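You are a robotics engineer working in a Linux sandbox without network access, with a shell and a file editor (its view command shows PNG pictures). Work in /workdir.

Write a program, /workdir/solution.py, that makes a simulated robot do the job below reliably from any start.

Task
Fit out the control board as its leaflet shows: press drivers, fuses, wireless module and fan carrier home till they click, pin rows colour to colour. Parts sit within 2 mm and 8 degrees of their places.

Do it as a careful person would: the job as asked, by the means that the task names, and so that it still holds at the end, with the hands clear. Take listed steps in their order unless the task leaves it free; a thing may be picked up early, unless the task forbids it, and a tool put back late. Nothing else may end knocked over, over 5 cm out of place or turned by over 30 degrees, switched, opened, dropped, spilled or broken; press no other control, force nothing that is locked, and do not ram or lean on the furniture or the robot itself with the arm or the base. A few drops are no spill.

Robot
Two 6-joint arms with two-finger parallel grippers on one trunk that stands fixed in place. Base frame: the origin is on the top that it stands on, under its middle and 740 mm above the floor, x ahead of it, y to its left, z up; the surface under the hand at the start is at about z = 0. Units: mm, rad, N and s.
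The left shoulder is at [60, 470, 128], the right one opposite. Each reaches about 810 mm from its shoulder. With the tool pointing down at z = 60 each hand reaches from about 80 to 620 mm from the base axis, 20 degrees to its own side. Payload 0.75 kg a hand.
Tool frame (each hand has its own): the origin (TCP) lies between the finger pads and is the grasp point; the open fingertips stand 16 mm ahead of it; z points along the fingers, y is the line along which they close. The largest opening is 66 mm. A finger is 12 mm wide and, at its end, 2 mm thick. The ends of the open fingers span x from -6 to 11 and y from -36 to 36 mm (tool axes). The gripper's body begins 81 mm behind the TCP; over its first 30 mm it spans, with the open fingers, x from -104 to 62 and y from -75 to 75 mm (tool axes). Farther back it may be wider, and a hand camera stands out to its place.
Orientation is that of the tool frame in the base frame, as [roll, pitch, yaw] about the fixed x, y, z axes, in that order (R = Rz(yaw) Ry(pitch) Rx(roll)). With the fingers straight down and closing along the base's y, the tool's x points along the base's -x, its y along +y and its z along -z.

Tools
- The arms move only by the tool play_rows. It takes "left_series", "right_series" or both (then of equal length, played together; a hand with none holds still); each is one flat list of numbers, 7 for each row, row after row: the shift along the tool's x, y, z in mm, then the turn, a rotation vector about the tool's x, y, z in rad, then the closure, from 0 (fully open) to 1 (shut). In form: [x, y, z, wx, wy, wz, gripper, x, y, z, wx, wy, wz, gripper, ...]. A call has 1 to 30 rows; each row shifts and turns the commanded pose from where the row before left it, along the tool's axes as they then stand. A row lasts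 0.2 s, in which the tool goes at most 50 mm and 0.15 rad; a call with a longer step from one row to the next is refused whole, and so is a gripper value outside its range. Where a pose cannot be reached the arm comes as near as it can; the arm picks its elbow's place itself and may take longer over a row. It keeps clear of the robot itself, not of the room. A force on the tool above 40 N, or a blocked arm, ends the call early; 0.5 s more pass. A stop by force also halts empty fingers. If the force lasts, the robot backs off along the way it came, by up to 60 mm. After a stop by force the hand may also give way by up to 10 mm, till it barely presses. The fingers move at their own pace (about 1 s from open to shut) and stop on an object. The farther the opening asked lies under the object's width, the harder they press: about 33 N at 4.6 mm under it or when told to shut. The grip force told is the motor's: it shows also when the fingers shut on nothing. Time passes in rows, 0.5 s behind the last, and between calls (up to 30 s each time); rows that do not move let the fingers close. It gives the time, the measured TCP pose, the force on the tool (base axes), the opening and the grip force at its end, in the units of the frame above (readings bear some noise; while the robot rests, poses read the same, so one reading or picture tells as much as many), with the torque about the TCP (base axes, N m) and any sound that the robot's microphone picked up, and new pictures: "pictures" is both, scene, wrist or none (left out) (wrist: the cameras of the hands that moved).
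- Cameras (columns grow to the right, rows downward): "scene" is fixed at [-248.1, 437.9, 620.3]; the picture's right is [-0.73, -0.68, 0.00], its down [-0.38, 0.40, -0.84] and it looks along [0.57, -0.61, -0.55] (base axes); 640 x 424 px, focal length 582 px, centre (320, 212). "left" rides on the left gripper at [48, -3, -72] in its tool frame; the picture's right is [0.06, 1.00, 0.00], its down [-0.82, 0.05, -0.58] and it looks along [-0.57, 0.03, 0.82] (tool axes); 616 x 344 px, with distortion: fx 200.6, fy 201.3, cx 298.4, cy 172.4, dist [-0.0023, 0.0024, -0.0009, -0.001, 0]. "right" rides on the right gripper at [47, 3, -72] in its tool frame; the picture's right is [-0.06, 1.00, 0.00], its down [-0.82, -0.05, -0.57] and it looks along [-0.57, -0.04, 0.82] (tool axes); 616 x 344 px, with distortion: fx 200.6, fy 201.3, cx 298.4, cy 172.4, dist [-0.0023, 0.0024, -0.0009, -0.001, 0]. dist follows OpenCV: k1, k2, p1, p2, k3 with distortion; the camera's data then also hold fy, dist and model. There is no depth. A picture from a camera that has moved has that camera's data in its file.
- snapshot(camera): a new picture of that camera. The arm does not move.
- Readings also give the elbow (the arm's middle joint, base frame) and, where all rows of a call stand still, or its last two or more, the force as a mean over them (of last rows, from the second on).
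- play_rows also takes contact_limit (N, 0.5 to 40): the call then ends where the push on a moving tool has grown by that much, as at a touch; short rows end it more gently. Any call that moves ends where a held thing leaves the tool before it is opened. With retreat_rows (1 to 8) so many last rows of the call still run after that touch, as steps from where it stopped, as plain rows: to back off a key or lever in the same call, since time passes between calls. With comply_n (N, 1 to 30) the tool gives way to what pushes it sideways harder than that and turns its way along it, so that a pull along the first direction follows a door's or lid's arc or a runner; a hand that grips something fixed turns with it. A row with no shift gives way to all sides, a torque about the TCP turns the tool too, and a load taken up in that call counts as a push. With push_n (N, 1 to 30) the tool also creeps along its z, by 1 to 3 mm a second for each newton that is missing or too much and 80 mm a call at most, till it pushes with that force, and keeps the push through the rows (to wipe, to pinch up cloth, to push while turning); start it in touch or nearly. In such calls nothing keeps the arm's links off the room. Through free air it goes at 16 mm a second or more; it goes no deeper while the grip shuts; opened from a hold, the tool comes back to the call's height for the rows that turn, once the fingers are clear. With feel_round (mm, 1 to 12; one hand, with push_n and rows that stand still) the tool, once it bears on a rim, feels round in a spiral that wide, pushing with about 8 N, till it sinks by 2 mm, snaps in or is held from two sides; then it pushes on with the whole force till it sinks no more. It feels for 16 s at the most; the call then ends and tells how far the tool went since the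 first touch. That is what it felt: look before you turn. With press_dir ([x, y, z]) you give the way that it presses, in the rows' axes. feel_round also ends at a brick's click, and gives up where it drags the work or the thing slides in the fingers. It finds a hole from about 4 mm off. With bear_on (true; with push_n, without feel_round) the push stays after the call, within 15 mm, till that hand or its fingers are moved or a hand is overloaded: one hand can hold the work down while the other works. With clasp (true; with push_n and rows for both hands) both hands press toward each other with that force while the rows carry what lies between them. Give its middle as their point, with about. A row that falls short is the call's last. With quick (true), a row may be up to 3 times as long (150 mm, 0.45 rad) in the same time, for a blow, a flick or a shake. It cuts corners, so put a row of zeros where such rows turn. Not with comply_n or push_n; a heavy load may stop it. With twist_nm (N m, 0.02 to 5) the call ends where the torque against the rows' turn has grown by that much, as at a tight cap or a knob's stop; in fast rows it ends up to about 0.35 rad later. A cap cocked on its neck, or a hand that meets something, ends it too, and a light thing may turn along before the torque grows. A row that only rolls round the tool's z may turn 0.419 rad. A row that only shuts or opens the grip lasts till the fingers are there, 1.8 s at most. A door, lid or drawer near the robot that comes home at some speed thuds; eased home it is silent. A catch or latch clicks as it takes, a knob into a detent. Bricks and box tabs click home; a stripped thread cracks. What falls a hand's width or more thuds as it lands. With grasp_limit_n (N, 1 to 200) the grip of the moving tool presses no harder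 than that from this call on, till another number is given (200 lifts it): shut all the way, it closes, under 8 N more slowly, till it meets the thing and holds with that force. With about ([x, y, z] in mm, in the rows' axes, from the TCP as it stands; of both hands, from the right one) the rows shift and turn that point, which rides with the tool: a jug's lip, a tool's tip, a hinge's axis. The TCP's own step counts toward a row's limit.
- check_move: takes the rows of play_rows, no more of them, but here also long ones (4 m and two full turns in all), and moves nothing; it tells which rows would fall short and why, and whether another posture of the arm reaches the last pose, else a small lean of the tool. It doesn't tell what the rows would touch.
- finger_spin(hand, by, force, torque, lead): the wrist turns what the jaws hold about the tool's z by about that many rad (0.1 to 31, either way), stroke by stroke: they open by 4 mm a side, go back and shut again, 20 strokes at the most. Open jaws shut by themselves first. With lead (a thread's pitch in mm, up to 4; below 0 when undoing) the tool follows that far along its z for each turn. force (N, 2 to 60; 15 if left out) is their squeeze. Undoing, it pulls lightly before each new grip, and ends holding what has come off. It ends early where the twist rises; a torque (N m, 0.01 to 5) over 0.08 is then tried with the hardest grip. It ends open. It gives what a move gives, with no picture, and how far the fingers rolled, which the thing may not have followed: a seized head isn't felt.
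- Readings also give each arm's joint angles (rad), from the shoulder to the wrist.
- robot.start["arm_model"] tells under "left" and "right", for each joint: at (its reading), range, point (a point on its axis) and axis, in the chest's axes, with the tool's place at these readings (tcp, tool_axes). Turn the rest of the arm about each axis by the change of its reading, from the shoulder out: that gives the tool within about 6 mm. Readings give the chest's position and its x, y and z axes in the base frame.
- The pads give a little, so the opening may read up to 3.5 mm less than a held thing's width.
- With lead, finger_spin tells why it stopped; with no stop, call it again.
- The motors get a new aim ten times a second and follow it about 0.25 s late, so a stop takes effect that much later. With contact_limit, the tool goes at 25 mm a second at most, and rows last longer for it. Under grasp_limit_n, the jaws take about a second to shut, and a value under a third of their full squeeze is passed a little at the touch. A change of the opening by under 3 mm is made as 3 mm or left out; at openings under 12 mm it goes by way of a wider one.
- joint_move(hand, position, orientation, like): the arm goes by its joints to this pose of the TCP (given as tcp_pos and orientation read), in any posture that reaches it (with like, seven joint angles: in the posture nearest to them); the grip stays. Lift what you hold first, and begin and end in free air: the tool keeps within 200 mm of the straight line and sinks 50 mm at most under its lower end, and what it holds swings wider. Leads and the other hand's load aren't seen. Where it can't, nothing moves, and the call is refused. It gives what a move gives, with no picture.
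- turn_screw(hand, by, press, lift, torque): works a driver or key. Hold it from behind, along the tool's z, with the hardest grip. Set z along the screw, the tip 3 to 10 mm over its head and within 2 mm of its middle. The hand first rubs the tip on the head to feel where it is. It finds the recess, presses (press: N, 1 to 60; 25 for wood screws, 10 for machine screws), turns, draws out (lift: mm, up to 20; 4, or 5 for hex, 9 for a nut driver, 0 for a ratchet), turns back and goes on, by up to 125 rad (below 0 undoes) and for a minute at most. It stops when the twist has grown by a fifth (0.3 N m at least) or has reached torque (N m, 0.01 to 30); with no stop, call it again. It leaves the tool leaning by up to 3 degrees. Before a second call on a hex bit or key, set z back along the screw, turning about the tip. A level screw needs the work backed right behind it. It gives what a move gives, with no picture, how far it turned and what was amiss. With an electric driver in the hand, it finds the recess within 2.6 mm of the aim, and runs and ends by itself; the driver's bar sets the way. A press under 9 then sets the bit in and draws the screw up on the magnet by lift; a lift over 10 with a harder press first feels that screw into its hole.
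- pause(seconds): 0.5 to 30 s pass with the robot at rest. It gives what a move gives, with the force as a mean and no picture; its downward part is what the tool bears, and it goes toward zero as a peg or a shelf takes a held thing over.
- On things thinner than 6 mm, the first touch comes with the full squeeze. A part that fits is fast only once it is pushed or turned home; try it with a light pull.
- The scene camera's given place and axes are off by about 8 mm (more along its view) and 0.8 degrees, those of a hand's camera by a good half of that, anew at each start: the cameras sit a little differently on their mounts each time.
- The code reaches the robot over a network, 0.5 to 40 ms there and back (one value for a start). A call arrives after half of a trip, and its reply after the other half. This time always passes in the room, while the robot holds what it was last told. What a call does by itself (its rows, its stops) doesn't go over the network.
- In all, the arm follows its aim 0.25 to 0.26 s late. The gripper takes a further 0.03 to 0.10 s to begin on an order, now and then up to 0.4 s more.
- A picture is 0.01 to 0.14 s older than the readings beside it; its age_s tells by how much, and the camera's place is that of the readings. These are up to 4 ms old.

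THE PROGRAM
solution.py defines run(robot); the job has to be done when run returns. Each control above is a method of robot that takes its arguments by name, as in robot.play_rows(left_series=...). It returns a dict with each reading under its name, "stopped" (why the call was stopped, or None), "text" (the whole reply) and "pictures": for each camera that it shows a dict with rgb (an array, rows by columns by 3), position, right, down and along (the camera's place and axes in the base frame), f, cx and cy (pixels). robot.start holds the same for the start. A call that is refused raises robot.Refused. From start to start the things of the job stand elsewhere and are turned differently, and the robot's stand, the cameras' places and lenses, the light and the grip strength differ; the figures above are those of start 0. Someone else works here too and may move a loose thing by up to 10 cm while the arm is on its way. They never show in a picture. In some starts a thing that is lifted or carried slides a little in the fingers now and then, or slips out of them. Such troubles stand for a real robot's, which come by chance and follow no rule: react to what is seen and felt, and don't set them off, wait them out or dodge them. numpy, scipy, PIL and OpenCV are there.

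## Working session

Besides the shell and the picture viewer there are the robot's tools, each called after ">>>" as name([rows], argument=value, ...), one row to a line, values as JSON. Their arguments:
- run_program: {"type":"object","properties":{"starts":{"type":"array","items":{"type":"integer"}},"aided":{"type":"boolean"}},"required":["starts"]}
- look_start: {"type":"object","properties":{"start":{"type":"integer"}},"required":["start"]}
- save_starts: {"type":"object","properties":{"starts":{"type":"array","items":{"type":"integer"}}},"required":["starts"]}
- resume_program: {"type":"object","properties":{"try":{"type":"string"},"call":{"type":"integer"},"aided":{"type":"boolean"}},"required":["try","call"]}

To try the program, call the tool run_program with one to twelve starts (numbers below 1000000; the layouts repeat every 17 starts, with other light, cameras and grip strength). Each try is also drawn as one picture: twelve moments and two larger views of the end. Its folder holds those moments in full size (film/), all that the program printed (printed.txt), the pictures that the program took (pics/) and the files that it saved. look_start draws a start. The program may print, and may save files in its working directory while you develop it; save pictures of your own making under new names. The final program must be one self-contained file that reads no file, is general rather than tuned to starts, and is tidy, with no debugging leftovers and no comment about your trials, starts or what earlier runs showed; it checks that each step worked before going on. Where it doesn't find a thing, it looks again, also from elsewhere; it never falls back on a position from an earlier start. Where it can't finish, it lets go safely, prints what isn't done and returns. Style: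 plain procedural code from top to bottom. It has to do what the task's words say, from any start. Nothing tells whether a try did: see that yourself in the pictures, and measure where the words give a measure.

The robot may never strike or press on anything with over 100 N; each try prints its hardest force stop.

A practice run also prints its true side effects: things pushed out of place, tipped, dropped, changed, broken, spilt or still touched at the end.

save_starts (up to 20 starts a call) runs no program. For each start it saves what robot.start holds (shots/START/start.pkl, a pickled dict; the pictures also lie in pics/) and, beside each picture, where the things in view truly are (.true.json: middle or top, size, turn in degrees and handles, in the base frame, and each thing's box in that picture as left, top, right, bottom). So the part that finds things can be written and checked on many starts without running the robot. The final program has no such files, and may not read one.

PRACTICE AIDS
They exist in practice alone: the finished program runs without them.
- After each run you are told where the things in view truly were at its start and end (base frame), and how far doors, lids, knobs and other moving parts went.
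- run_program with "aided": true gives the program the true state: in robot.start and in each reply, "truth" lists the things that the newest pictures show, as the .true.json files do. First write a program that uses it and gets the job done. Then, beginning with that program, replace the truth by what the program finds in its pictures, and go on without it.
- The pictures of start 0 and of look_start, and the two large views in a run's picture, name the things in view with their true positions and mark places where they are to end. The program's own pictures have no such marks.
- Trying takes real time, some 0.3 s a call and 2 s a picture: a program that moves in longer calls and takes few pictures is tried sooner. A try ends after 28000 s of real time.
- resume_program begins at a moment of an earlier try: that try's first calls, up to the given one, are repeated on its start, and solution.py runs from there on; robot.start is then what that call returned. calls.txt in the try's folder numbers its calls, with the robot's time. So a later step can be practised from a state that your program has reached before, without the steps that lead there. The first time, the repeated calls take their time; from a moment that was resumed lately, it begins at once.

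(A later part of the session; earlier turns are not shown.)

```bash
cd /workdir; cat dev/t81.py; cat src/a_base.py
```

```text
# carrier finding against the truth
from common import *
import glob,io,contextlib
part=int(sys.argv[1]); only=sys.argv[2].split(','); most=int(sys.argv[3]); verbose=len(sys.argv)>4
runs=[p.split('/')[-2] for p in sorted(glob.glob('/workdir/runs/*/cases.pkl')) if any(o in p for o in only)]
for run in runs[part::2]:
  seen=[]
  for c,args,L in each_case(run,['find_loose_things']):
    if 'fan carrier' not in unfinished(): continue
    t=true_of(L,c['n'],'carrier',np.zeros(3),8)
    if not t: continue
    key=(tuple(np.round(np.array(t['centre'])/20)),t['tilt']//30)
    if seen.count(key)>=most: continue
    seen.append(key)
    for n in unfinished(): things.pop(n,None)
    buf=io.StringIO(); t0=time.process_time()
    with contextlib.redirect_stdout(buf): find_carrier(args[0])
    qs=[float(l.split()[-1]) for l in buf.getvalue().split('\n') if l]
    if 'fan carrier' in things:
        T=things['fan carrier']['pose']; d=np.linalg.norm(middle_of('fan carrier')-t['centre']); tl=tilt_of(T)
    else: d=tl=999
    ok=d<15 and abs(tl-t['tilt'])<8
    print(run,c['n'],len(args[0]),'OK ' if ok else 'BAD',t['centre'],t['tilt'],'d %.0f tilt %.0f'%(d,tl),qs,'%.0fs'%(time.process_time()-t0),flush=True)
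    if verbose and not ok: print(buf.getvalue())
"""Fit out the control board: four motor drivers, two fuses, wireless module, fan carrier.

Both wrist cameras find the things by comparing box models with the pictures. The bolted board
and tray serve to calibrate the arms. A part that lies on its side is picked by the left hand
and passed to the right one, which takes it from its top and presses it home.
"""
import itertools

import cv2
import numpy as np
from scipy.optimize import least_squares
from scipy.spatial.transform import Rotation

cv2.setNumThreads(1)

SIDE = {'left': 1.0, 'right': -1.0}
OTHER = {'left': 'right', 'right': 'left'}
UP = np.array([0.0, 0.0, 1.0])

link = {}       # the robot, what was heard, the map of unknown things, the random numbers
arms = {}       # by hand: commanded pose, readings, calibration, what it holds
things = {}     # by name: kind and pose in the base frame


class Setback(Exception):
    """A step did not work; the part is looked for again."""


class Bump(Setback):
    """A hand has met something on its way."""


MISHAPS = (Setback, ValueError, cv2.error)      # the last two: a picture that shows too little to reckon with


# ---------------------------------------------------------------- poses

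def rot(vector):
    return cv2.Rodrigues(np.asarray(vector, float))[0]


def turn(axis, degrees):
    return rot(np.radians(degrees) * np.eye(3)['xyz'.index(axis)])


def rotvec(R):
    return Rotation.from_matrix(R).as_rotvec()


def pose(R=None, p=(0, 0, 0)):
    T = np.eye(4)
    if R is not None:
        T[:3, :3] = R
    T[:3, 3] = p
    return T


def shift(x, y, z):
    return pose(None, (x, y, z))


def inv(T):
    return pose(T[:3, :3].T, -T[:3, :3].T @ T[:3, 3])


def apply(T, points):
    return np.asarray(points, float) @ T[:3, :3].T + T[:3, 3]


def nudge(T, step):
    """T moved by a shift and a rotation vector along its own axes."""
    return T @ pose(rot(step[3:]), step[:3])


def between(A, B):
    """The step that nudges A onto B."""
    D = inv(A) @ B
    return np.r_[D[:3, 3], rotvec(D[:3, :3])]


def apart(A, B):
    """Distance in mm and angle in degrees."""
    step = between(A, B)
    return np.linalg.norm(step[:3]), np.degrees(np.linalg.norm(step[3:]))


def carry_step(T):
    """Matrix that turns a step of a frame into the step of the frame fixed to it at T."""
    R = T[:3, :3].T
    return np.block([[R, -R @ np.cross(np.eye(3), T[:3, 3])], [np.zeros((3, 3)), R]])


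def unit(vector):
    return np.asarray(vector, float) / np.linalg.norm(vector)


def heading(azimuth, elevation):
    a, e = np.radians([azimuth, elevation])
    return np.array([np.cos(a) * np.cos(e), np.sin(a) * np.cos(e), np.sin(e)])


def axes(z, y):
    """Rotation with this z and, as near as may be, this y."""
    x = unit(np.cross(y, z))
    return np.array([x, np.cross(unit(z), x), unit(z)]).T


# ---------------------------------------------------------------- arms

JOINT_LOW = np.array([-2.0, -1.0, 0.38, -2.6, 0.25, -2.9])
JOINT_HIGH = np.array([2.6, 1.15, 2.75, 2.6, 2.1, 2.9])
FRICTION = np.array([3.5, 14.0, 8.0, 3.5, 3.5, 3.5]) / 1000     # rad that a joint trails its aim
QUARTER = pose(turn('y', 90))
TIP = shift(3.5, 0, 16)     # between the ends of the fingers


def forward(hand, q):
    s = -SIDE[hand]
    return (pose(rot([0, 0, s * q[0]]) @ rot([0, q[1], 0]), [60, -470 * s, 128])
            @ pose(rot([0, q[2] - np.pi / 2, 0]) @ rot([s * q[3], 0, 0]), [59.55, 0, 300])
            @ pose(rot([0, q[4], 0]) @ rot([s * q[5], 0, 0]), [300, 0, 0])
            @ shift(199.8, 0, 0) @ QUARTER)


def backward(hand, T):
    """Joint angles, elbow up, that put the tool at T; beyond reach the arm is stretched out."""
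    s = -SIDE[hand]
    wrist = T[:3, 3] - 199.8 * T[:3, 2] - [60, -470 * s, 128]
    swing, level = np.arctan2(wrist[1], wrist[0]), np.hypot(wrist[0], wrist[1])
    span, upper = np.linalg.norm(wrist), np.hypot(59.55, 300)
    rise = np.arctan2(wrist[2], level) + np.arccos(
        np.clip((upper ** 2 + span ** 2 - 300 ** 2) / (2 * upper * span), -1, 1))
    fall = np.arccos(np.clip((span ** 2 - upper ** 2 - 300 ** 2) / (2 * upper * 300), -1, 1)) - rise
    shoulder = np.pi / 2 - rise - np.arctan2(59.55, 300)
    R = (rot([0, 0, swing]) @ rot([0, fall, 0])).T @ T[:3, :3] @ QUARTER[:3, :3].T
    return np.array([s * swing, shoulder, fall - shoulder + np.pi / 2,
                     s * np.arctan2(R[1, 0], -R[2, 0]), np.arccos(np.clip(R[0, 0], -1, 1)),
                     s * np.arctan2(R[0, 1], R[0, 2])])


def tool_at(hand, q=None):
    """True pose of the tool at these readings, or at the latest ones."""
    return forward(hand, (arms[hand]['q'] if q is None else q) + arms[hand]['offsets'])


def joints_for(hand, T):
    """The readings at which the tool truly is at T."""
    return backward(hand, T) - arms[hand]['offsets']


def joint_room(hand, T):
    """Distance in rad from the nearest joint limit; negative where T cannot be reached."""
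    q = joints_for(hand, T)
    return min((q - JOINT_LOW).min(), (JOINT_HIGH - q).min())


def read_pose(reply, hand):
    return pose(Rotation.from_euler('xyz', reply[hand + '_orientation']).as_matrix(),
                reply[hand + '_tcp_pos'])


def note_readings(reply):
    for hand, arm in arms.items():
        arm['q'] = backward(hand, read_pose(reply, hand))
        arm['gap'] = reply[hand + '_finger_gap']
        arm['squeeze'] = reply[hand + '_gripper_force']
        arm['force'] = np.array(reply[hand + '_force'], float)


def play(hand, aims, pictures='none', **options):
    """Command one hand through these joint aims; returns the last reply."""
    arm = arms[hand]
    poses = [forward(hand, q) for q in aims]
    while True:
        batch, poses = poses[:30], poses[30:]
        rows = [np.r_[between(A, B), arm['grip']] for A, B in zip([arm['aim']] + batch, batch)]
        try:
            reply = link['robot'].play_rows(**{hand + '_series': np.ravel(rows).tolist()},
                                            pictures='none' if poses else pictures, **options)
        except link['robot'].Refused as refusal:
            raise Setback(str(refusal))
        note_readings(reply)
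        heard = ' '.join(line for line in reply['text'].splitlines() if line.startswith('heard'))
        link['clicks'] += 'snap' in heard
        if 'pop' in heard:
            link['doubtful'] = [name for name in JOBS if name not in unfinished()]
        if 'heard' in reply['text']: print('   HEARD', [l for l in reply['text'].splitlines() if 'heard' in l])  # DEBUG
        if reply['stopped']: print('   STOPPED', hand, reply['stopped'], arm['gap'], arm['force'])  # DEBUG
        arm['aim'] = read_pose(reply, hand) if reply['stopped'] or 'push_n' in options else batch[-1]
        if arm['holds'] and (arm['gap'] < 0.5 * arm['holds']['width'] or 'left the' in (reply['stopped'] or '')):
            arm['holds'] = None
            raise Setback('it slipped from the %s hand' % hand)
        if reply['stopped'] or not poses:
            return reply


def in_steps(hand, corners, pace):
    """Joint aims from the present one through these, in rows of at most pace mm."""
    aims, q = [], backward(hand, arms[hand]['aim'])
    for goal in corners:
        count = 1
        while True:
            qs = np.linspace(q, goal, count + 1)
            poses = [forward(hand, each) for each in qs]
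            worst = (np.array([apart(A, B) for A, B in zip(poses, poses[1:])]) / [pace, 8.0]).max()
            if worst <= 1:
                break
            count = max(count + 1, int(count * worst))
        aims += list(qs[1:])
        q = goal
    return aims


def lead(way):
    """How far each aim must lie ahead for the joints to go this way against their friction."""
    return FRICTION * np.clip(way / 0.002, -1, 1)


def swing(hand, stations, pace=42.0, **options):
    """Move by the joints through these readings; where they end corrects the notion of the aim."""
    arm, starts = arms[hand], [arms[hand]['q']] + stations
    aims = in_steps(hand, [b + lead(b - a) for a, b in zip(starts, stations)], pace)
    reply = play(hand, aims + aims[-1:], **options)
    if not reply['stopped']:
        miss, moved = arm['q'] - stations[-1], np.abs(starts[-1] - starts[-2]) > 2 * FRICTION
        arm['aim'] = forward(hand, backward(hand, arm['aim']) + miss - (1 - 0.5 * moved) * np.clip(miss, -0.03, 0.03))
    return reply


def glide(hand, T, pace=15.0, **options):
    """Move the tool to T on a straight line."""
    A = tool_at(hand)
    step = between(A, T)
    count = int(np.ceil(max(np.linalg.norm(step[:3]) / 30, np.linalg.norm(step[3:]) / 0.15, 1)))
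    return swing(hand, [joints_for(hand, nudge(A, step * (i + 1) / count)) for i in range(count)], pace, **options)


def amends(hand, T, joints, lever):
    """The change of these joints that brings the fingertips nearest to T, and how much that is in mm.

    Errors of angle count as they would at the end of this lever."""
    def miss(q):
        return between(tool_at(hand, q) @ TIP, T @ TIP) * [1, 1, 1, lever, lever, lever]

    q = arms[hand]['q']
    rates = np.array([miss(q) - miss(q + 1e-4 * each) for each in np.diag(joints)]).T / 1e-4
    way = np.linalg.solve(rates.T @ rates + 10 ** 2 * np.eye(6), rates.T @ miss(q))
    return way, np.linalg.norm(rates @ way)


def inch(hand, way, joints):
    """A small step; for these joints it also takes up most of the play that friction leaves."""
    q, aim = arms[hand]['q'], backward(hand, arms[hand]['aim'])
    slack = np.clip(FRICTION - (aim - q) * np.sign(way), 0, 2 * FRICTION) * joints
    play(hand, [aim + way + 0.6 * slack * np.clip(way / 0.002, -1, 1)])


def settle(hand, T, within=0.8):
    """Glide to T and make up for what is left without the shoulder's lift, which sticks the most."""
    joints, stopped = [1, 0, 1, 1, 1, 1], glide(hand, T, 8)['stopped']
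    for _ in range(4):
        way, length = amends(hand, T, joints, 30)
        if length < within or stopped or arms[hand]['force'] @ T[:3, 2] < -20:
            return
        inch(hand, 0.8 * way * min(3 / length, 1), joints)


def sink(hand, T, lever):
    """Come down to just over T in steps that never reverse shoulder and elbow; the other joints keep it in line."""
    joints = [1, 0, 0, 1, 1, 1]
    glide(hand, shift(0, 0, 6) @ T, 8)
    for _ in range(7):
        height = (tool_at(hand) @ TIP - T @ TIP)[2, 3]
        if height < 1.5:
            return
        fall = joints_for(hand, shift(0, 0, -min(1.5, height - 0.8)) @ tool_at(hand)) - arms[hand]['q']
        inch(hand, fall + 0.8 * amends(hand, shift(0, 0, height) @ T, joints, lever)[0], joints)


def stay(hand, rows=1, **options):
    return play(hand, [backward(hand, arms[hand]['aim'])] * rows, **options)


def open_to(hand, gap):
    """The fingers go to this gap during the next rows."""
    arms[hand]['grip'] = float(np.clip(1 - gap / 66.0, 0, 1))


def set_gap(hand, gap):
    open_to(hand, gap)
    stay(hand)


# ---------------------------------------------------------------- pictures

# Sections of a finger in the tool frame: z, the span in x, the span in y beyond half the gap.
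FINGER = np.array([[16, -1.6, 8.5, 0.1, 1.5], [-24, -16.0, 16.4, 4.1, 19.7],
                   [-44, -23.2, 25.0, 6.1, 29.0], [-72, -33.3, 25.0, 8.9, 32.0]])


def finger_corners(gap, sign, margin=0.0):
    """Corners of the sections of one finger, grown by margin."""
    return np.array([[[x, sign * (gap / 2 + y), z + margin]
                      for x in (x0 - margin, x1 + margin) for y in (y0 - margin, y1 + margin)]
                     for z, x0, x1, y0, y1 in FINGER])


def view_from(reply, hand):
    """A picture without distortion, with the readings that go with it."""
    picture = reply['pictures'][hand]
    K = np.array([[picture['f'], 0, picture['cx']], [0, picture.get('fy', picture['f']), picture['cy']],
                  [0, 0, 1.0]])
    maps = cv2.initUndistortRectifyMap(K, np.array(picture.get('dist', np.zeros(5)), float), None, K,
                                       picture['rgb'].shape[1::-1], cv2.CV_32FC1)
    rgb = cv2.remap(np.ascontiguousarray(picture['rgb']), *maps, cv2.INTER_CUBIC,
                    borderMode=cv2.BORDER_REPLICATE)
    return dict(hand=hand, rgb=rgb, K=K, q={h: arms[h]['q'] for h in arms},
                gap={h: arms[h]['gap'] for h in arms})


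def snap(hand):
    return view_from(link['robot'].snapshot(camera=hand), hand)


def camera_of(view):
    hand = view['hand']
    return tool_at(hand, view['q'][hand]) @ arms[hand]['mount']


def pixels(K, points):
    depth = np.maximum(points[..., 2:], 3.0)
    return points[..., :2] / depth * [K[0, 0], K[1, 1]] + K[:2, 2]


def fill_hull(mask, K, points):
    points = points[points[:, 2] > 3]
    if len(points):
        outline = cv2.convexHull(np.clip(pixels(K, points) * 8, -3e4, 3e4).astype(np.int32))
        cv2.fillConvexPoly(mask, outline, 0, shift=3)


def unhidden(view):
    """1 where the fingers of neither hand are in the way; a finger behind what it holds hides nothing."""
    mask = np.ones(view['rgb'].shape[:2], np.uint8)
    to_camera = inv(camera_of(view))
    for hand in arms:
        T = to_camera @ tool_at(hand, view['q'][hand])
        for sign in (1, -1):
            if hand == view['hand'] or not arms[hand]['holds'] or sign * inv(T)[1, 3] > -20:
                corners = apply(T, finger_corners(view['gap'][hand], sign, 0.8 if hand == view['hand'] else 1.5))
                for near, far in zip(corners, corners[1:]):
                    fill_hull(mask, view['K'], np.linspace(near, far, 8).reshape(-1, 3))
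    return mask


def looking_at(hand, target, distance, azimuth, elevation, low=0.0):
    """Tool pose whose camera sees target from that side; low turns the view past it."""
    away = heading(azimuth, elevation)
    R = turn('z', azimuth + 180) @ turn('y', elevation - 55 - low) @ np.diag([-1.0, 1.0, -1.0])
    return pose(R, np.asarray(target) + distance * away - R @ arms[hand]['mount'][:3, 3])


def begin(robot):
    link.update(robot=robot, clicks=0, misses=0, doubtful=[], blocked=[], clutter=np.full(MAP_SHAPE, UNSEEN, np.float32),
                random=np.random.default_rng(0))
    things.clear()
    for hand in SIDE:
        picture, tool = robot.start['pictures'][hand], read_pose(robot.start, hand)
        R = Rotation.from_matrix(np.array([picture['right'], picture['down'], picture['along']]).T)
        mount = inv(tool) @ pose(R.as_matrix(), picture['position'])
        arms[hand] = dict(aim=tool, grip=0.0, offsets=np.zeros(6), mount=mount, holds=None)
    note_readings(robot.start)
```

```bash
cd /workdir; cat src/f_plan.py src/g_survey.py
```

```text
# ---------------------------------------------------------------- ways

BODY = np.array([[x * scale, y * scale, z] for z, scale in ((-81, 0.5), (-81, 1), (-120, 1), (-160, 0.7), (-230, 0.5))
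                 for x, y in ((62, 0), (62, 35), (40, 75), (0, 75), (-40, 75), (-70, 50), (-104, 35), (-104, 0))])
BODY = np.vstack([BODY, BODY * [1, -1, 1]])


def obstacles(skip=()):
    """Height maps of all but these things, grown for the fingers (tight, roomy) and for the hand."""
    heights = np.maximum(height_map([name for name in things if name not in skip]), link['clutter'])
    for x, y, radius in ((0, 0, 45), (60, 470, 80), (60, -470, 80)):
        cell = ((np.array([x, y]) - MAP_LOW) / CELL).astype(int)
        cv2.circle(heights, (int(cell[1]), int(cell[0])), int(radius / CELL), 400, -1)
    return [cv2.dilate(heights, disc(radius)) for radius in (2, 6, 16)]


def finger_points(gap):
    corners = np.concatenate([finger_corners(gap, sign) for sign in (1, -1)], axis=1)
    points = np.vstack([np.linspace(near, far, count) for near, far, count in zip(corners, corners[1:], (11, 4, 4))])
    return np.vstack([points, (points + np.roll(points, 2, axis=1)) / 2 * [1, 0, 1] + points * [0, 1, 0]]).reshape(-1, 3)


def headroom(poses, points, heights):
    """Least height over the map of these points at each pose."""
    placed = points @ poses[:, :3, :3].transpose(0, 2, 1) + poses[:, None, :3, 3]
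    return (placed[..., 2] - on_map(heights, placed)).min(1)


def room_for(hand, poses, maps):
    """Least height of the hand and its load over the obstacles at each pose; passing close by counts as a few mm."""
    points, load = np.vstack([BODY, finger_points(arms[hand]['gap'])]), arms[hand]['holds']
    if load:
        points = np.vstack([points, apply(load['pose'], models[load['kind']]['points'][::10])])
    return np.min([np.maximum(headroom(np.array(poses), points, heights), least)
                   for heights, least in zip(maps, (-np.inf, -12, -4))], axis=0)


def backed(T, distance):
    return T @ shift(0, 0, -distance)


def travel(hand, T, **options):
    """Go to T by the shortest way that clears everything by 20 mm, or by less only close to its ends."""
    def drawn_back(U, lift, tuck):
        return shift(*(tuck * unit([60 - U[0, 3], 470 * SIDE[hand] - U[1, 3], 0]) + lift * UP)) @ U

    maps, here, ways = obstacles(), tool_at(hand), []
    ends = np.minimum(room_for(hand, [here, T], maps) - 1, 20)
    for lift, tuck in itertools.product((0, 40, 90, 150), (0, 70, 150)):
        level = max(here[2, 3], T[2, 3]) + lift
        via = [drawn_back(U, share * (level - U[2, 3]), share * tuck) for U, share in
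               ((here, 0.3), (here, 1), (T, 1), (T, 0.3))] if lift else []
        if all(joint_room(hand, U) > 0.02 for U in via) and (lift or not tuck):
            stations = [joints_for(hand, U) for U in via + [T]]
            poses = np.array([tool_at(hand, q) for a, b in zip([arms[hand]['q']] + stations, stations)
                              for q in np.linspace(a, b, 2 + int(np.abs(b - a).max() / 0.05))])
            far = np.clip(np.linalg.norm(poses[:, None, :3, 3] - poses[[0, -1], :3, 3], axis=2) / 50 - 0.2, 0, 1)
            room = room_for(hand, poses, maps)
            lack = max(((ends + (20 - ends) * far).min(1) - room).max(), 0)
            if room.min() > ends.min() - 20:
                ways.append((lack + (lift + tuck) / 100, stations))
            if lack == 0:
                break
    if not ways:
        raise Setback('no free way')
    stations = min(ways, key=lambda each: each[0])[1]
    reply = swing(hand, stations, **options)
    if apart(tool_at(hand), T)[0] > 8 and not reply['stopped']:
        reply = swing(hand, stations[-1:], **options)
    if reply['stopped']:
        glide(hand, shift(0, 0, 40) @ tool_at(hand))
        raise Bump('the %s hand has met something' % hand)
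    if apart(tool_at(hand), T)[0] > 15:
        raise Setback('the %s hand did not get there' % hand)
    return reply


def park(hand):
    T = pose(turn('y', 180), [200, 330 * SIDE[hand], 200])
    if apart(tool_at(hand), T)[0] > 30:
        travel(hand, T)


# ---------------------------------------------------------------- grips

# Closing axis, height of the middle on the part, width, how far the fingertips' leading corners pass the middle, use:
# 'seat' from the part's top, 'pass' from elsewhere so that the top stays free, 'move' only to move it.
DRIVER_GRIPS = [(1, 11, 11.2, 3, 'seat'), (0, 11, 14.9, 3, 'seat'), (0, 1.5, 20.3, 4.5, 'pass'),
                (1, 1.5, 15.3, 5, 'pass'), (0, 11, 14.9, 3, 'move'), (2, 5.5, 23, 3, 'move')]
FUSE_GRIPS = [(0, 7, 4.85, 3, 'seat'), (1, 6, 19, 2, 'pass'), (0, 6, 4.85, 3, 'move'), (2, 3, 18.5, 2, 'move')]
ANY_USE = ['seat', 'pass', 'move']
GRIPS = dict(blue=DRIVER_GRIPS, gold=DRIVER_GRIPS, red=FUSE_GRIPS, yellow=FUSE_GRIPS,
             module=[(0, 3, 25.4, 1.5, 'seat'), (1, 3, 20.2, 1.5, 'seat'), (1, 2, 20.2, 5, 'pass'), (0, 2, 25.4, 5, 'pass'),
                     (1, 6.5, 13.6, 1.3, 'move'), (2, 1.2, 14.4, 3, 'move')],
             carrier=[(0, 35, 39.8, 3.5, 'seat')])


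def carrier_grips(T):
    """Ways to move the carrier by its fan or a leg; best are the slanted ones with which it can be turned upward."""
    holds = [(slant, 0, 36 if slant > 30 else 34, 39.8) for slant in (0, 20, 45)]
    holds += [(slant, y, 15, 11.8) for slant in (90, 112, 135, 158, 180) for y in both(84.1)]
    for (slant, y, z, width), side, flip in itertools.product(holds, (1, -1), (1, -1)):
        way, middle = turn('y', side * slant) @ -UP, np.array([8 * side * np.sin(np.radians(slant)), y, z])
        rights = slant in (45, 135) and T[2, 2] < np.cos(np.radians(slant + 15))
        if T[2, :3] @ way < -0.6:
            yield dict(tool=pose(axes(way, [0, flip, 0]), middle) @ inv(TIP), axis=1, width=width, middle=middle,
                       use='move', cost=1 if rights else 25 + 10 * T[2, :3] @ way)


def grips_on(kind, T=None):
    """Ways to hold a part: from its top, and from above as it lies at T."""
    if kind == 'carrier':
        yield from carrier_grips(T)
    for rank, (axis, height, width, depth, use) in enumerate(GRIPS[kind]):
        closing = np.eye(3)[axis]
        if use == 'seat':
            ways = [(lean, rot(np.radians(lean) * closing) @ -UP) for lean in ((0,) if T is None else (0, 15, -15, 28, -28))]
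        elif T is not None and abs(T[2, axis]) < 0.6:
            down = unit(T[2, axis] * closing - T[2, :3])
            ways = [(lean, rot(np.radians(lean) * closing) @ down) for lean in (0, 12, -12, 25, -25, 38, -38)]
        else:
            continue
        for (lean, way), flip, less in itertools.product(ways, (1, -1), (0,) if T is None else (0, 0.35, 0.7)):
            if T is None or T[2, :3] @ way < -0.7:
                reach = depth * (1 - less) - 5 * np.tan(np.radians(abs(lean)))
                tool = pose(axes(way, flip * closing), height * UP + reach * way) @ inv(TIP)
                yield dict(tool=tool, axis=axis, width=width, middle=height * UP,
                           use='move' if use == 'pass' and way[2] < -0.3 else use,
                           cost=rank + abs(lean) / 8 + 3 * less * depth)


def grip_cost(hand, grip, T, maps, spare):
    """How awkward it is to come down into this grip, opened by spare on each side; inf if it cannot be done."""
    tool = T @ grip['tool']
    poses = np.array([backed(tool, distance) for distance in (0, 8, 20, 45)])
    reach = min(joint_room(hand, U) for U in poses[[0, -1]])
    fingers = np.vstack([finger_points(grip['width'] + 2 * spare), finger_points(grip['width'])[:8]])
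    body = headroom(poses, BODY, maps[2]).min()
    if reach < 0.03 or body < -6 or headroom(poses, fingers, maps[0]).min() < 0.2:
        return np.inf
    return (grip['cost'] + 4 * (headroom(poses[:1], fingers, maps[1])[0] < 0.2) + max(15 - body, 0) / 3
            + 20 * max(0.2 - reach, 0) + 2 * (5 - spare))


def meetings(left, right, place):
    """Poses of a part at place in which the two hands can hold it by these grips, with their costs."""
    span = unit(left[:3, 2] - right[:3, 2])
    down = left[:3, 2] + right[:3, 2]
    own = axes(down if np.linalg.norm(down) > 0.5 else -left[:3, 0] - right[:3, 0], span)
    for azimuth, lean, roll in itertools.product((0, 25, -25, 50, -50), (0, -25, 25), (0, 15, -15)):
        T = pose(turn('z', azimuth) @ turn('y', lean) @ turn('x', roll) @ axes(-UP, [0, -1, 0]) @ own.T, place)
        reach = min(joint_room('left', T @ left), joint_room('right', T @ right), joint_room('right', T @ backed(right, 45)))
        if reach > 0.1:
            yield 10 * max(0.5 - reach, 0) + (abs(azimuth) + abs(lean) + abs(roll)) / 40, T
# ---------------------------------------------------------------- looking round

# Camera places for the first look: x, y, and the side and steepness from which the camera looks.
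LOOKS = {'left': [(200, 100, 180, 75), (250, 440, 180, 65), (300, 220, 90, 75), (300, 300, 30, 75), (400, 160, 0, 90),
                  (350, -20, 0, 90)],
         'right': [(200, -40, 180, 90), (300, -330, 180, 75), (300, -220, 130, 75), (300, -220, 90, 75), (400, -160, 0, 90)]}
BOARD_SIDES = [(180, 50), (270, 60), (90, 80), (225, 80), (135, 65), (315, 70), (180, 80)]
TRAY_SIDES = [(180, 50), (90, 60), (0, 80), (135, 80), (45, 70), (225, 70), (180, 80)]


def look_from(hand, T):
    """A list with the picture from T; empty if the hand does not get there, or has met something near there before."""
    if any(apart(T, U)[0] < 100 for U in link['blocked']):
        return []
    try:
        park(OTHER[hand])
        return [view_from(travel(hand, T, pictures='wrist'), hand)]
    except Bump:
        link['blocked'].append(T)
    except Setback:
        pass
    return []


def look_round(stray=0):
    """Pictures of the whole table, from places up to stray mm beside the usual ones."""
    views = []
    for hand in SIDE:
        open_to(hand, 66)
        for x, y, azimuth, elevation in LOOKS[hand]:
            dx, dy, dz, da = link['random'].uniform(-stray, stray, 4)
            T = looking_at(hand, (x + dx, y + dy, 250 - abs(dz)), 0, azimuth + da / 2, elevation)
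            if joint_room(hand, T) < 0.05 or room_for(hand, [T], obstacles())[0] < 25:
                T = looking_at(hand, (x, y, 250), 0, azimuth, elevation)
            views += look_from(hand, T)
    return views


def look_closely(hand, point, distance, sides, count):
    """Pictures of point from the first of these sides that the hand can get to."""
    views, maps = [], obstacles()
    for azimuth, elevation in sides:
        T = looking_at(hand, point, distance, azimuth, elevation, 15)
        if len(views) < count and joint_room(hand, T) > 0.1 and room_for(hand, [T], maps)[0] > 20:
            views += look_from(hand, T)
    return views


def look_at_fixtures():
    return (look_closely('right', things['board']['pose'][:3, 3], 180, BOARD_SIDES, 4)
            + look_closely('left', things['tray']['pose'][:3, 3], 180, TRAY_SIDES, 4))


def sightings_in(views):
    found = []
    for view, name in itertools.product(views, ('board', 'tray')):
        model, T, mask = models[name], things[name]['pose'], unhidden(view)
        if sighting(view, name, T, mask):
            clues = rough_clues([view])
            T = refine([view], model, climb(clues, model, T, [12, 12, 8, 2, 2, 4], [3, 3, 2, 2, 1.1, 1.1, 1.1, 0]))
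            if merit(clues, model, T)[1] > 0.3:
                found.append(sighting(view, name, T, mask))
    return [seen for seen in found if seen]


def unfinished():
    return [name for name in JOBS if not things.get(name, {}).get('seated')]


def find_loose_things(views, least=0.08):
    """Find anew all that is not yet seated."""
    wanted = unfinished()
    for name in wanted:
        things.pop(name, None)
    if 'fan carrier' in wanted:
        find_carrier(views)
    find_parts(views, [name for name in wanted if name != 'fan carrier'], least)


def survey():
    """Calibrate the arms on board and tray, and find everything."""
    views = look_round()
    for hand in SIDE:
        own = [view for view in views if view['hand'] == hand]
        calibrate_mount(hand, own)
        arms[hand]['table'] = table_colour(own)
    clues = rough_clues(views)
    for name in ('board', 'tray'):
        things[name] = dict(kind=name, pose=find_large(clues, name, np.arange(150, 470, 20), np.arange(-340, 300, 20),
                                                      np.arange(-60, 61, 15)))
    del clues
    sightings = sightings_in(views)
    calibrate_arms(sightings)
    find_surroundings(views)
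    map_clutter(views)
    close = look_at_fixtures()
    calibrate_arms(sightings + sightings_in(close))
    find_loose_things(views + close)


def loose(kind=None):
    """Names of the parts, of one kind or of all, that lie about."""
    return [name for name in unfinished() if name in things and kind in (None, JOBS[name][0])]


def search(kind, stray):
    """Look round again, and ever more closely till a part of this kind is found; straying far, always closely."""
    views = look_round(stray)
    find_loose_things(views)
    if not loose(kind) or stray > 50:
        views += look_at_fixtures()
        find_loose_things(views)
    if not loose(kind) or stray > 50:
        for point in odd_spots(views, 6):
            sides = [(azimuth, 65) for azimuth in link['random'].permutation(np.arange(0, 360, 30))]
            views += look_closely('left' if point[1] > 0 else 'right', point, 140, sides, 1)
        find_loose_things(views, -0.05)
```

```bash
cd /workdir; cat src/h_work.py
```

```text
# ---------------------------------------------------------------- picking up

HALF_TURN = pose(turn('z', 180))
SYMMETRIC = ('red', 'yellow', 'carrier')


def places_for(name):
    """The poses on the board in which this part is right."""
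    place = shift(*JOBS[name][1:])
    return [place, place @ HALF_TURN] if JOBS[name][0] in SYMMETRIC else [place]


def seating_cost(name, grip):
    """How awkward it is for the right hand to put the part in its place with this grip."""
    reach = max(joint_room('right', things['board']['pose'] @ place @ grip['tool']) for place in places_for(name))
    return 20 * max(0.3 - reach, 0) if reach > 0.03 else np.inf


def way_round(views, name, T):
    """How much better the colours suit the part at T than turned half round."""
    model = models[JOBS[name][0]]
    clues = clues_around(views, apply(T, model['middle']), model['radius'] + 12, others(name))
    return rate(clues, model, np.array([T, T @ HALF_TURN])) @ [1, -1]


def relocate(name, views):
    """Find the loose thing again in these close pictures; in its old pose a weaker match will do."""
    thing, point = things[name], middle_of(name)
    if thing['kind'] == 'carrier':
        T, quality = follow_carrier(views, thing['pose'], others(name))
    else:
        clues, ground = clues_around(views, point, 36, others(name)), ground_map()
        guesses = first_guesses(clues, thing['kind'], point, ground, 8)[0]
        T, (_, quality) = locate(views, clues, thing['kind'], guesses, ground, thing['pose'])
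    print('   relocate', name, np.round(between(thing['pose'], T) * [1, 1, 1, 57, 57, 57], 1), round(quality, 2))  # DEBUG
    if quality < (0.1 if (np.array(apart(thing['pose'], T)) > [4, 15]).any() else -0.1):
        del things[name]
        raise Setback('the %s is not where it was' % name)
    thing.update(pose=T, sure=way_round(views, name, T))


def best_grip(hand, name, uses, T=None, near=None):
    """The least awkward grip for one of these uses, or None; near is a tool pose to stay close to."""
    T, maps, best = things[name]['pose'] if T is None else T, obstacles([name]), dict(total=np.inf)
    T = shift(0, 0, np.clip(-hover(models[JOBS[name][0]], T[None], ground_map())[0], 0, 3)) @ T
    for grip in sorted(grips_on(JOBS[name][0], T), key=lambda each: each['cost']):
        for spare in (5, 2.5):
            if grip['use'] in uses and grip['cost'] < best['total']:
                total = grip_cost(hand, grip, T, maps, spare)
                total += 0 if near is None else apart(near, T @ grip['tool'])[1] / 25
                if uses == ['pass']:
                    total += 1.5 * (grip['tool'][2, 0] < -0.5)
                if uses == ['seat']:
                    total += seating_cost(name, grip)
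                best = min(best, dict(grip, spare=spare, total=total), key=lambda each: each['total'])
    return best if best['total'] < np.inf else None


def squared(held, grip):
    """This pose in the hand with the gripped faces flat on the fingers."""
    closing, middle = held[:3, grip['axis']], apply(held, grip['middle'])
    square = Rotation.align_vectors([[0, np.sign(closing[1]), 0]], [closing])[0].as_matrix()
    return pose(square, middle * [1, 0, 1]) @ shift(*-middle) @ held


def close_on(hand, name, grip, T):
    """Shut the fingers on a thing at T; tells whether they hold it as meant, and else backs off."""
    set_gap(hand, 0)
    gap = arms[hand]['gap']
    print('   gap', hand, arms[hand]['gap'], grip['width'], arms[hand]['squeeze'], arms[hand]['force'])  # DEBUG
    if (2.5 if grip['use'] == 'move' else max(grip['width'] - 4, 2.5)) < gap < grip['width'] + 1.5:
        arms[hand]['holds'] = dict(grip, name=name, kind=JOBS[name][0], width=min(grip['width'], gap + 2),
                                   pose=squared(inv(tool_at(hand)) @ T, grip),
                                   sure=(arms[OTHER[hand]]['holds'] or things[name])['sure'])
    else:
        set_gap(hand, max(grip['width'], gap) + 8)
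        glide(hand, backed(tool_at(hand), 45))
    return bool(arms[hand]['holds'])


def load_pose(hand):
    return tool_at(hand) @ arms[hand]['holds']['pose']


def slid(view, model, T, frame, leeway, swings):
    """The pose in this picture of a thing that was at T and may have slid, or swung so far, between the fingers."""
    clues, poses = clues_around([view], apply(T, model['middle']), model['radius'] + 18, list(things)), []
    for angle in swings:
        steps = np.array(list(itertools.product(spaced(11, 1.4), [0], spaced(11, 1.4), [0], [angle], [0])))
        tried = varied(T, model['middle'], frame, steps)
        scores = rate(clues, model, tried, 0.7, 2)
        best = tried[(scores - 0.015 * abs(scores.max()) * np.hypot(steps[:, 0], steps[:, 2])).argmax()]
        poses.append(refine([view], model, best, leeway, frame, best if angle else T))
    poses.append(refine([view], model, T, leeway, frame))
    return poses[(mismatch(view, model, poses) * [1.3 if apart(T, U)[1] > 6 else 1 for U in poses]).argmin()]


def see_load(hand, own, side=None):
    """Measure how the thing sits in the hand; seen also from the side, it shows once more which way round it is."""
    load, tool = arms[hand]['holds'], tool_at(hand)
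    model, T, frame = models[load['kind']], tool @ squared(load['pose'], load), tool[:3, :3]
    swings = spaced(5, 225 / model['radius'])
    if side:
        found = slid(side, model, T, frame, (3, 0.4, 3, 1, 5, 1), swings)
        back = (apply(T, model['middle']) - apply(found, model['middle'])) / 2 * (apart(T, found)[1] < 8)
        T = slid(own, model, shift(*back) @ found, frame, (1, 0.4, 1.5, 1, 1, 1), [0])
        print('   sure', round(load['sure']), round(way_round([side], load['name'], found)), round(way_round([own], load['name'], T)))  # DEBUG
        load['sure'] += way_round([side], load['name'], found) + way_round([own], load['name'], T)
    else:
        T = slid(own, model, T, frame, (1.2, 0.4, 1.2, 1, 3, 1), swings)
    new = inv(tool_at(hand)) @ T  # DEBUG
    D = new @ inv(load['pose'])  # DEBUG
    print('   load', hand, np.round(apply(new, model['middle']) - apply(load['pose'], model['middle']), 1), np.round(np.degrees(rotvec(D[:3, :3])), 1), 'gap', arms[hand]['gap'])  # DEBUG
    if side and load['sure'] < 0 and load['kind'] not in SYMMETRIC:
        print('   FLIPPED')  # DEBUG
        T, load['sure'] = T @ HALF_TURN, -load['sure']
    load['pose'] = inv(tool) @ T


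def look_across(hand, name, tool):
    """A picture of the thing from beside the line of sight that the hand has at this pose."""
    point = middle_of(name)
    away = (tool @ arms[hand]['mount'])[:3, 3] - point
    sides = [(np.degrees(np.arctan2(away[1], away[0])) + angle, elevation)
             for elevation in (50, 65) for angle in (90, -90, 60, -60, 120, -120)]
    return look_closely(hand, point, 130, sides, 1) or look_closely(hand, point, 170, sides, 1)


def pick(hand, name, grip, uses):
    """Come down on the thing in stages, looking at it anew from each, and lift it.

    Tells whether it did; from close by there may prove to be no grip for these uses."""
    def elsewhere(distance):
        return (np.array(apart(backed(things[name]['pose'] @ grip['tool'], distance), tool_at(hand))) > [4, 6]).any()

    park(OTHER[hand])
    open_to(hand, max(grip['width'] + 10, 40))
    views = look_across(hand, name, things[name]['pose'] @ grip['tool'])
    for distance in (65, 28, 28):
        if len(views) < 2 or elsewhere(distance):
            T = things[name]['pose'] @ grip['tool']
            print('   grip', hand, grip['use'], grip['axis'], round(grip['total'], 1), grip['spare'], T[:3, 2].round(2), T[:3, 3].round())  # DEBUG
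            open_to(hand, grip['width'] + 2 * grip['spare'])
            views.append(view_from(travel(hand, backed(T, distance), pictures='wrist'), hand))
            relocate(name, views)
            grip = best_grip(hand, name, uses, near=tool_at(hand))
            if not grip:
                return False
    T = things[name]['pose'] @ grip['tool']
    open_to(hand, grip['width'] + 2 * grip['spare'])
    if elsewhere(28):
        travel(hand, backed(T, 25))
    settle(hand, T)
    print('   at', between(T, tool_at(hand)).round(2), arms[hand]['force'])  # DEBUG
    if apart(tool_at(hand), T)[0] > 5.5:
        glide(hand, backed(tool_at(hand), 45))
        raise Setback('the fingers meet something')
    if not close_on(hand, name, grip, things[name]['pose']):
        raise Setback('the grip missed')
    del things[name]
    glide(hand, shift(0, 0, 45) @ tool_at(hand))
    return True


def release(hand):
    """Open the fingers and draw them back; returns a picture from there."""
    arms[hand]['holds'] = None
    set_gap(hand, arms[hand]['gap'] + 9)
    return view_from(glide(hand, backed(tool_at(hand), 35), pictures='wrist'), hand)


# ---------------------------------------------------------------- setting down within reach

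def free_spots(radius, hands, near):
    """Places on the bare table that these hands reach, the roomiest and nearest first."""
    room = cv2.distanceTransform((obstacles()[0] < 1).astype(np.uint8), cv2.DIST_L2, 3) * CELL
    spots = np.array(list(itertools.product(np.arange(130, 500, 15), np.arange(-540, 400, 15), [0.0])))
    cost = np.maximum(radius - on_map(room, spots), 0) + np.linalg.norm(spots[:, :2] - near, axis=1) / 15
    for hand in hands:
        cost += np.maximum(np.abs(np.hypot(spots[:, 0] - 60, spots[:, 1] - 470 * SIDE[hand]) - 400) - 150, 0)
    return spots[np.argsort(cost)]


def plan_setting_down(hand):
    """A resting pose for the load from which it is easily taken further, and the tool's pose for that."""
    load, maps, plans = arms[hand]['holds'], obstacles(), []
    model, fingers = models[load['kind']], finger_points(load['width'] + 8)
    large = load['kind'] == 'carrier'
    rest = min(model['rests'], key=lambda R: max((load['pose'][:3, :3] @ R[2])[2], -0.6 if large else -1))
    spots = free_spots(110, {hand, 'right'}, (320, -400)) if large else free_spots(45, SIDE, (230, 0))
    for spot in spots[:120:10]:
        for T in spread_out(model, [rest], spot[:1], spot[1:2], np.arange(0, 360, 30)):
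            tool = T @ inv(load['pose'])
            tool[2, 3] += max(0.5 - apply(tool, fingers)[:, 2].min(), 0)
            if (min(joint_room(hand, tool), joint_room(hand, shift(0, 0, 40) @ tool)) > 0.1
                    and room_for(hand, [tool], maps)[0] > -1 and headroom(tool[None], BODY, maps[2])[0] > 5):
                grip = best_grip('right', load['name'], ['seat'], T)
                grip = grip or best_grip('right' if large else 'left', load['name'], ['move' if large else 'pass'], T)
                plans.append(((grip['total'] if grip else 50) + apart(tool, tool_at(hand))[1] / 200, T, tool))
        if plans and min(plan[0] for plan in plans) < 6:
            break
    if not plans:
        raise Setback('no place to set it down')
    return min(plans, key=lambda each: each[0])[1:]


def set_down(hand):
    load = arms[hand]['holds']
    T, tool = plan_setting_down(hand)
    print('   set down', hand, T[:3, 3].round(), tool[:3, 2].round(2))  # DEBUG
    park(OTHER[hand])
    travel(hand, shift(0, 0, 35) @ tool)
    settle(hand, tool, 1.5)
    things[load['name']] = dict(kind=load['kind'], pose=T)
    relocate(load['name'], [release(hand)])


def easiest_pick(name):
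    """Cost and hand of the least awkward grip of any use."""
    return min(((best_grip(hand, name, ANY_USE) or dict(total=np.inf))['total'], hand) for hand in SIDE)


def shift_aside(name):
    cost, hand = easiest_pick(name)
    if cost == np.inf:
        raise Setback('no way to grip the %s' % name)
    if pick(hand, name, best_grip(hand, name, ANY_USE), ANY_USE):
        set_down(hand)


def neighbours(kind, T, distance):
    """The loose things that come this near, seen from above, to a part at T; the nearest first."""
    own, gaps = apply(T, models[kind]['points'][::8])[:, None, :2], {}
    for name in loose():
        if things[name]['pose'] is not T:
            gaps[name] = np.linalg.norm(own - apply(things[name]['pose'], model_of(name)['points'][::8])[:, :2], axis=2).min()
    return sorted((name for name in gaps if gaps[name] < distance), key=gaps.get)


# ---------------------------------------------------------------- from hand to hand

def plan_meeting(pairs):
    """The best of these pairs of tool poses on a part (cost, left, right), and the part's pose for it."""
    maps, plans, spot = obstacles(), [], free_spots(40, SIDE, (230, 0))[0]
    for (number, (extra, left, right)), height in itertools.product(enumerate(pairs), (60, 130, 200)):
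        for cost, T in meetings(left, right, spot + height * UP):
            room = headroom(np.array([T @ left, T @ right]), BODY, maps[2]).min()
            if room > 10 and extra < np.inf:
                plans.append((extra + cost + max(25 - room, 0) / 15 + height / 60, number, T))
    if not plans:
        raise Setback('the hands cannot meet')
    return min(plans, key=lambda each: each[0])[1:]


def offer():
    """Hold the left hand's load out to the right one; returns the grip with which that is to take it."""
    load = arms['left']['holds']
    grips = [grip for grip in grips_on(load['kind']) if grip['axis'] != load['axis']]
    for _ in range(2):
        planned = load['pose']
        number, T = plan_meeting([(seating_cost(load['name'], grip), inv(planned), grip['tool']) for grip in grips])
        see_load('left', view_from(travel('left', T @ inv(planned), pictures='wrist'), 'left'))
        if apart(planned, load['pose'])[1] < 10:
            break
    return grips[number]


def see_offered(view, T):
    """The left hand's load as the right camera sees it, near T; its distance is taken from the arms."""
    model, expected = models[arms['left']['holds']['kind']], load_pose('left')
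    middle, camera = apply(expected, model['middle']), camera_of(view)
    frame = axes(middle - camera[:3, 3], camera[:3, 0])
    steps = np.array(list(itertools.product(spaced(9, 1.2), spaced(9, 1.2), [0], [0], [0], [0])))
    tried = varied(expected, model['middle'], frame, steps)
    scores = rate(clues_around([view], middle, model['radius'] + 12, list(things)), model, tried, 0.7, 2)
    poses = [refine([view], model, U, (3, 3, 0.7, 1.5, 1.5, 1.5), frame, expected) for U in (T, tried[scores.argmax()])]
    poses = [U for U in poses if apart(U, expected)[0] < 7] or [expected]
    return poses[mismatch(view, model, poses).argmin()]


def hand_over():
    name, grip = arms['left']['holds']['name'], offer()
    for short in (0, 2.5):
        T = load_pose('left')
        open_to('right', grip['width'] + 12)
        for move, distance in ((travel, 50), (glide, 18)):
            T = see_offered(view_from(move('right', backed(T @ grip['tool'], distance), pictures='wrist'), 'right'), T)
        print('   offered', (inv(tool_at('right')) @ T)[:3, 3] - (inv(tool_at('right')) @ load_pose('left'))[:3, 3])  # DEBUG
        settle('right', backed(T @ grip['tool'], short))
        if close_on('right', name, grip, T):
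            side = release('left')
            see_load('right', snap('right'), side)
            return park('left')
        see_load('left', snap('left'))
    raise Setback('the right hand cannot take it over')


def inspect():
    """Show the right hand's load to the left camera, from the side."""
    load = arms['right']['holds']
    if load['kind'] == 'carrier':
        return
    right, middle = inv(load['pose']), models[load['kind']]['middle']
    sides = [backed(pose(axes(sign * right[:3, 1], -sign * right[:3, 0]), middle) @ inv(TIP), 35) for sign in (1, -1)]
    number, T = plan_meeting([(0, left, right) for left in sides])
    travel('right', T @ right)
    open_to('left', 50)
    side = view_from(travel('left', load_pose('right') @ sides[number], pictures='wrist'), 'left')
    see_load('right', snap('right'), side)
    park('left')


def fetch(name):
    """Get the part into the right hand, held from its top."""
    for _ in range(5):
        direct, passed = best_grip('right', name, ['seat']), best_grip('left', name, ['pass'])
        least = easiest_pick(name)[0]
        near = [other for other in neighbours(JOBS[name][0], things[name]['pose'], 40) if easiest_pick(other)[0] < least - 8]
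        if near:
            shift_aside(near[0])
        elif direct and direct['total'] < least + 8:
            if pick('right', name, direct, ['seat']):
                return inspect()
        elif passed and passed['total'] < least + 8:
            if pick('left', name, passed, ['pass']):
                return hand_over()
        else:
            shift_aside(name)
    raise Setback('it cannot be taken from its top')


# ---------------------------------------------------------------- pressing home

# After each push that misses the holes the aim is varied: mm along the rows, degrees of twist.
VARIATIONS = [(0, 0), (0, 0), (0, 0.7), (0, -0.7), (1, 0), (-1, 0)]


def see_board(view):
    """The board's pose as this picture of the right hand shows it."""
    mask, load = clear_of(view, [name for name in things if name in JOBS]), arms['right']['holds']
    for corners in corners_of(models[load['kind']]['boxes'] + np.r_[[-1.5] * 3, [1.5] * 3, 0]):
        fill_hull(mask, view['K'], apply(inv(arms['right']['mount']) @ load['pose'], corners))
    T = refine([view], models['board'], things['board']['pose'], (1.5, 1.5, 1.5, 0.2, 0.2, 0.3), masks=[mask])
    print('   board', (between(things['board']['pose'], T) * [1, 1, 1, 57, 57, 57]).round(2))  # DEBUG
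    return T


def has_slid(view):
    """Whether the right hand's own camera sees its load elsewhere than it was measured."""
    load = arms['right']['holds']
    measured, middle = load['pose'], shift(*models[load['kind']]['middle'])
    see_load('right', view)
    seen, load['pose'] = load['pose'], measured
    return (np.array(apart(measured @ middle, seen @ middle)) > [2.2, 6]).any()


def fingertip_height():
    """How far the right hand's fingers stay above the underside of its load."""
    return apply(inv(arms['right']['holds']['pose']), finger_corners(0, 1)[0])[:, 2].min()


def line_up(name, wary):
    """Bring the pins just over their holes; returns the part's place as the right hand sees it.

    If wary, it returns None where the part has slid in the fingers on the way."""
    load, board, model = arms['right']['holds'], things['board']['pose'], models[JOBS[name][0]]
    place = max(places_for(name), key=lambda each: joint_room('right', board @ each @ inv(load['pose'])))
    aside, twist = VARIATIONS[link['misses'] % len(VARIATIONS)]

    def over(height):
        return board @ place @ pose(turn('z', twist), [aside, 0, model['pins'] + height]) @ inv(load['pose'])

    for move, height in ((travel, 28), (glide, 10)):
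        if joint_room('right', over(0)) < 0 or over(0)[2, 2] > -0.8 or fingertip_height() < -0.9:
            raise Setback('it sits badly in the fingers')
        view = view_from(move('right', over(height), pictures='wrist'), 'right')
        if load['kind'] == 'carrier':
            see_load('right', view)
        elif wary and has_slid(view):
            print('   SLID')  # DEBUG
            return None
        else:
            board = see_board(view)
    sink('right', over(0), model['radius'] + 15)
    return board @ place


def push(force, rows, **options):
    """Push down; where that does not stop by itself, a last touch takes the strain out of the arm."""
    reply = stay('right', rows, push_n=force, press_dir=(-tool_at('right')[2, :3]).tolist(), **options)
    print('   push', force, [l[-20:] for l in reply['text'].split('\n') if 'went' in l], arms['right']['force'], arms['right']['gap'])  # DEBUG
    if not reply['stopped']:
        play('right', [backward('right', shift(0, 0, -6) @ arms['right']['aim'])], contact_limit=0.5)
        print('   eased', arms['right']['force'])  # DEBUG


def plug_in(name, goal):
    """Feel for the holes and push; tells whether it clicked."""
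    kind, clicks = JOBS[name][0], link['clicks']
    print('   over', (between(goal, load_pose('right')) * [1, 1, 1, 57, 57, 57]).round(2))  # DEBUG
    try:
        push(20, 5, feel_round=3)
        print('   now', (between(goal, load_pose('right')) * [1, 1, 1, 57, 57, 57]).round(2))  # DEBUG
        off = between(goal, load_pose('right'))
        if link['clicks'] == clicks and off[2] < models[kind]['pins'] - 2.5 and np.hypot(*off[:2]) < 2.2:
            push(25, 20)
            print('   now', (between(goal, load_pose('right')) * [1, 1, 1, 57, 57, 57]).round(2))  # DEBUG
    except Setback:
        if link['clicks'] == clicks:
            things[name] = dict(kind=kind, pose=shift(0, 0, 4) @ goal)
            raise
    link['misses'] += link['clicks'] == clicks
    return link['clicks'] > clicks


def press_home(name):
    """Line the part up and push till it clicks; where the fingers may have borne on the socket, press it once more."""
    for attempt in range(5):
        if attempt:
            inspect()
        goal = line_up(name, wary=attempt % 2 == 0)
        if link['doubtful']:
            glide('right', shift(0, 0, 30) @ tool_at('right'))
            raise Setback('something on the board has come loose')
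        if goal is not None and plug_in(name, goal):
            things[name], link['misses'] = dict(kind=JOBS[name][0], pose=goal, seated=True), 0
            if fingertip_height() < 2.5:
                link['doubtful'].append(name)
            return release('right')
        glide('right', shift(0, 0, 30) @ tool_at('right'))
    raise Setback('it does not go in')


def press_on(name):
    """Push a seated part once more, with the fingertips on its top; where that is not at its height, it is loose."""
    top = things[name]['pose'] @ shift(0, 0, model_of(name)['boxes'][:, 5].max())
    tool = max((top @ pose(axes(-UP, [0, sign, 0]), 2.5 * UP) @ inv(TIP) for sign in (1, -1)),
               key=lambda each: joint_room('right', each))
    park('left')
    open_to('right', 4)
    travel('right', backed(tool, 20))
    settle('right', tool)
    push(15, 10)
    height = (inv(top) @ tool_at('right') @ TIP)[2, 3]
    print('   pressed on', name, (inv(top) @ tool_at('right') @ TIP)[:3, 3].round(1))  # DEBUG
    glide('right', backed(tool_at('right'), 35))
    if abs(height) > 4:
        del things[name]
        raise Setback('the %s is not in its place' % name)


# ---------------------------------------------------------------- the job

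def let_go():
    """Set down what the hands hold and take them out of the way."""
    for hand in sorted(arms, key=lambda each: bool(arms[each]['holds'])):
        try:
            if room_for(hand, [tool_at(hand)], obstacles())[0] < 10:
                glide(hand, shift(0, 0, 35) @ tool_at(hand))
            if arms[hand]['holds']:
                set_down(hand)
            park(hand)
        except MISHAPS as mishap:
            print('%s hand: %s' % (hand, mishap))


def fit(name):
    """Put one part in its place, of equal ones the handiest."""
    kind = JOBS[name][0]
    if not loose(kind):
        raise Setback('it is not to be seen')
    handiest = min(loose(kind), key=lambda each: easiest_pick(each)[0])
    swapped = {name: handiest, handiest: name}
    things.update({swapped[each]: things.pop(each) for each in swapped if each in things})
    for other in neighbours(kind, things['board']['pose'] @ places_for(name)[0], 25):
        if other != name:
            shift_aside(other)
    fetch(name)
    press_home(name)


def work():
    """Fit the parts in their order; after a setback, look round again for whatever is missing."""
    attempts = dict.fromkeys(JOBS, 0)
    for _ in range(10 * len(JOBS)):
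        if not unfinished() or attempts[unfinished()[0]] == 8:
            return
        name = unfinished()[0]
        link['hook'](name, attempts[name])  # DEBUG
        try:
            if link['doubtful']:
                press_on(link['doubtful'].pop(0))
                continue
            kind, attempt = JOBS[name][0], attempts[name]
            attempts[name] += 1
            if attempt > 1 or not loose(kind) or attempt and any(other not in things for other in JOBS):
                search(kind, 20 * max(attempt - 1, 0))
            fit(name)
        except MISHAPS as mishap:
            print('%s: %s' % (name, mishap))
            import traceback; isinstance(mishap, Setback) or print(traceback.format_exc())  # DEBUG
            let_go()


def run(robot):
    begin(robot)
    build_models()
    try:
        survey()
        work()
    except MISHAPS as mishap:
        print(mishap)
        import traceback; isinstance(mishap, Setback) or print(traceback.format_exc())  # DEBUG
    let_go()
    left = unfinished() + [name + ' (may have come loose)' for name in link['doubtful']]
    print('not done: ' + ', '.join(left) if left else 'all parts are home')
```

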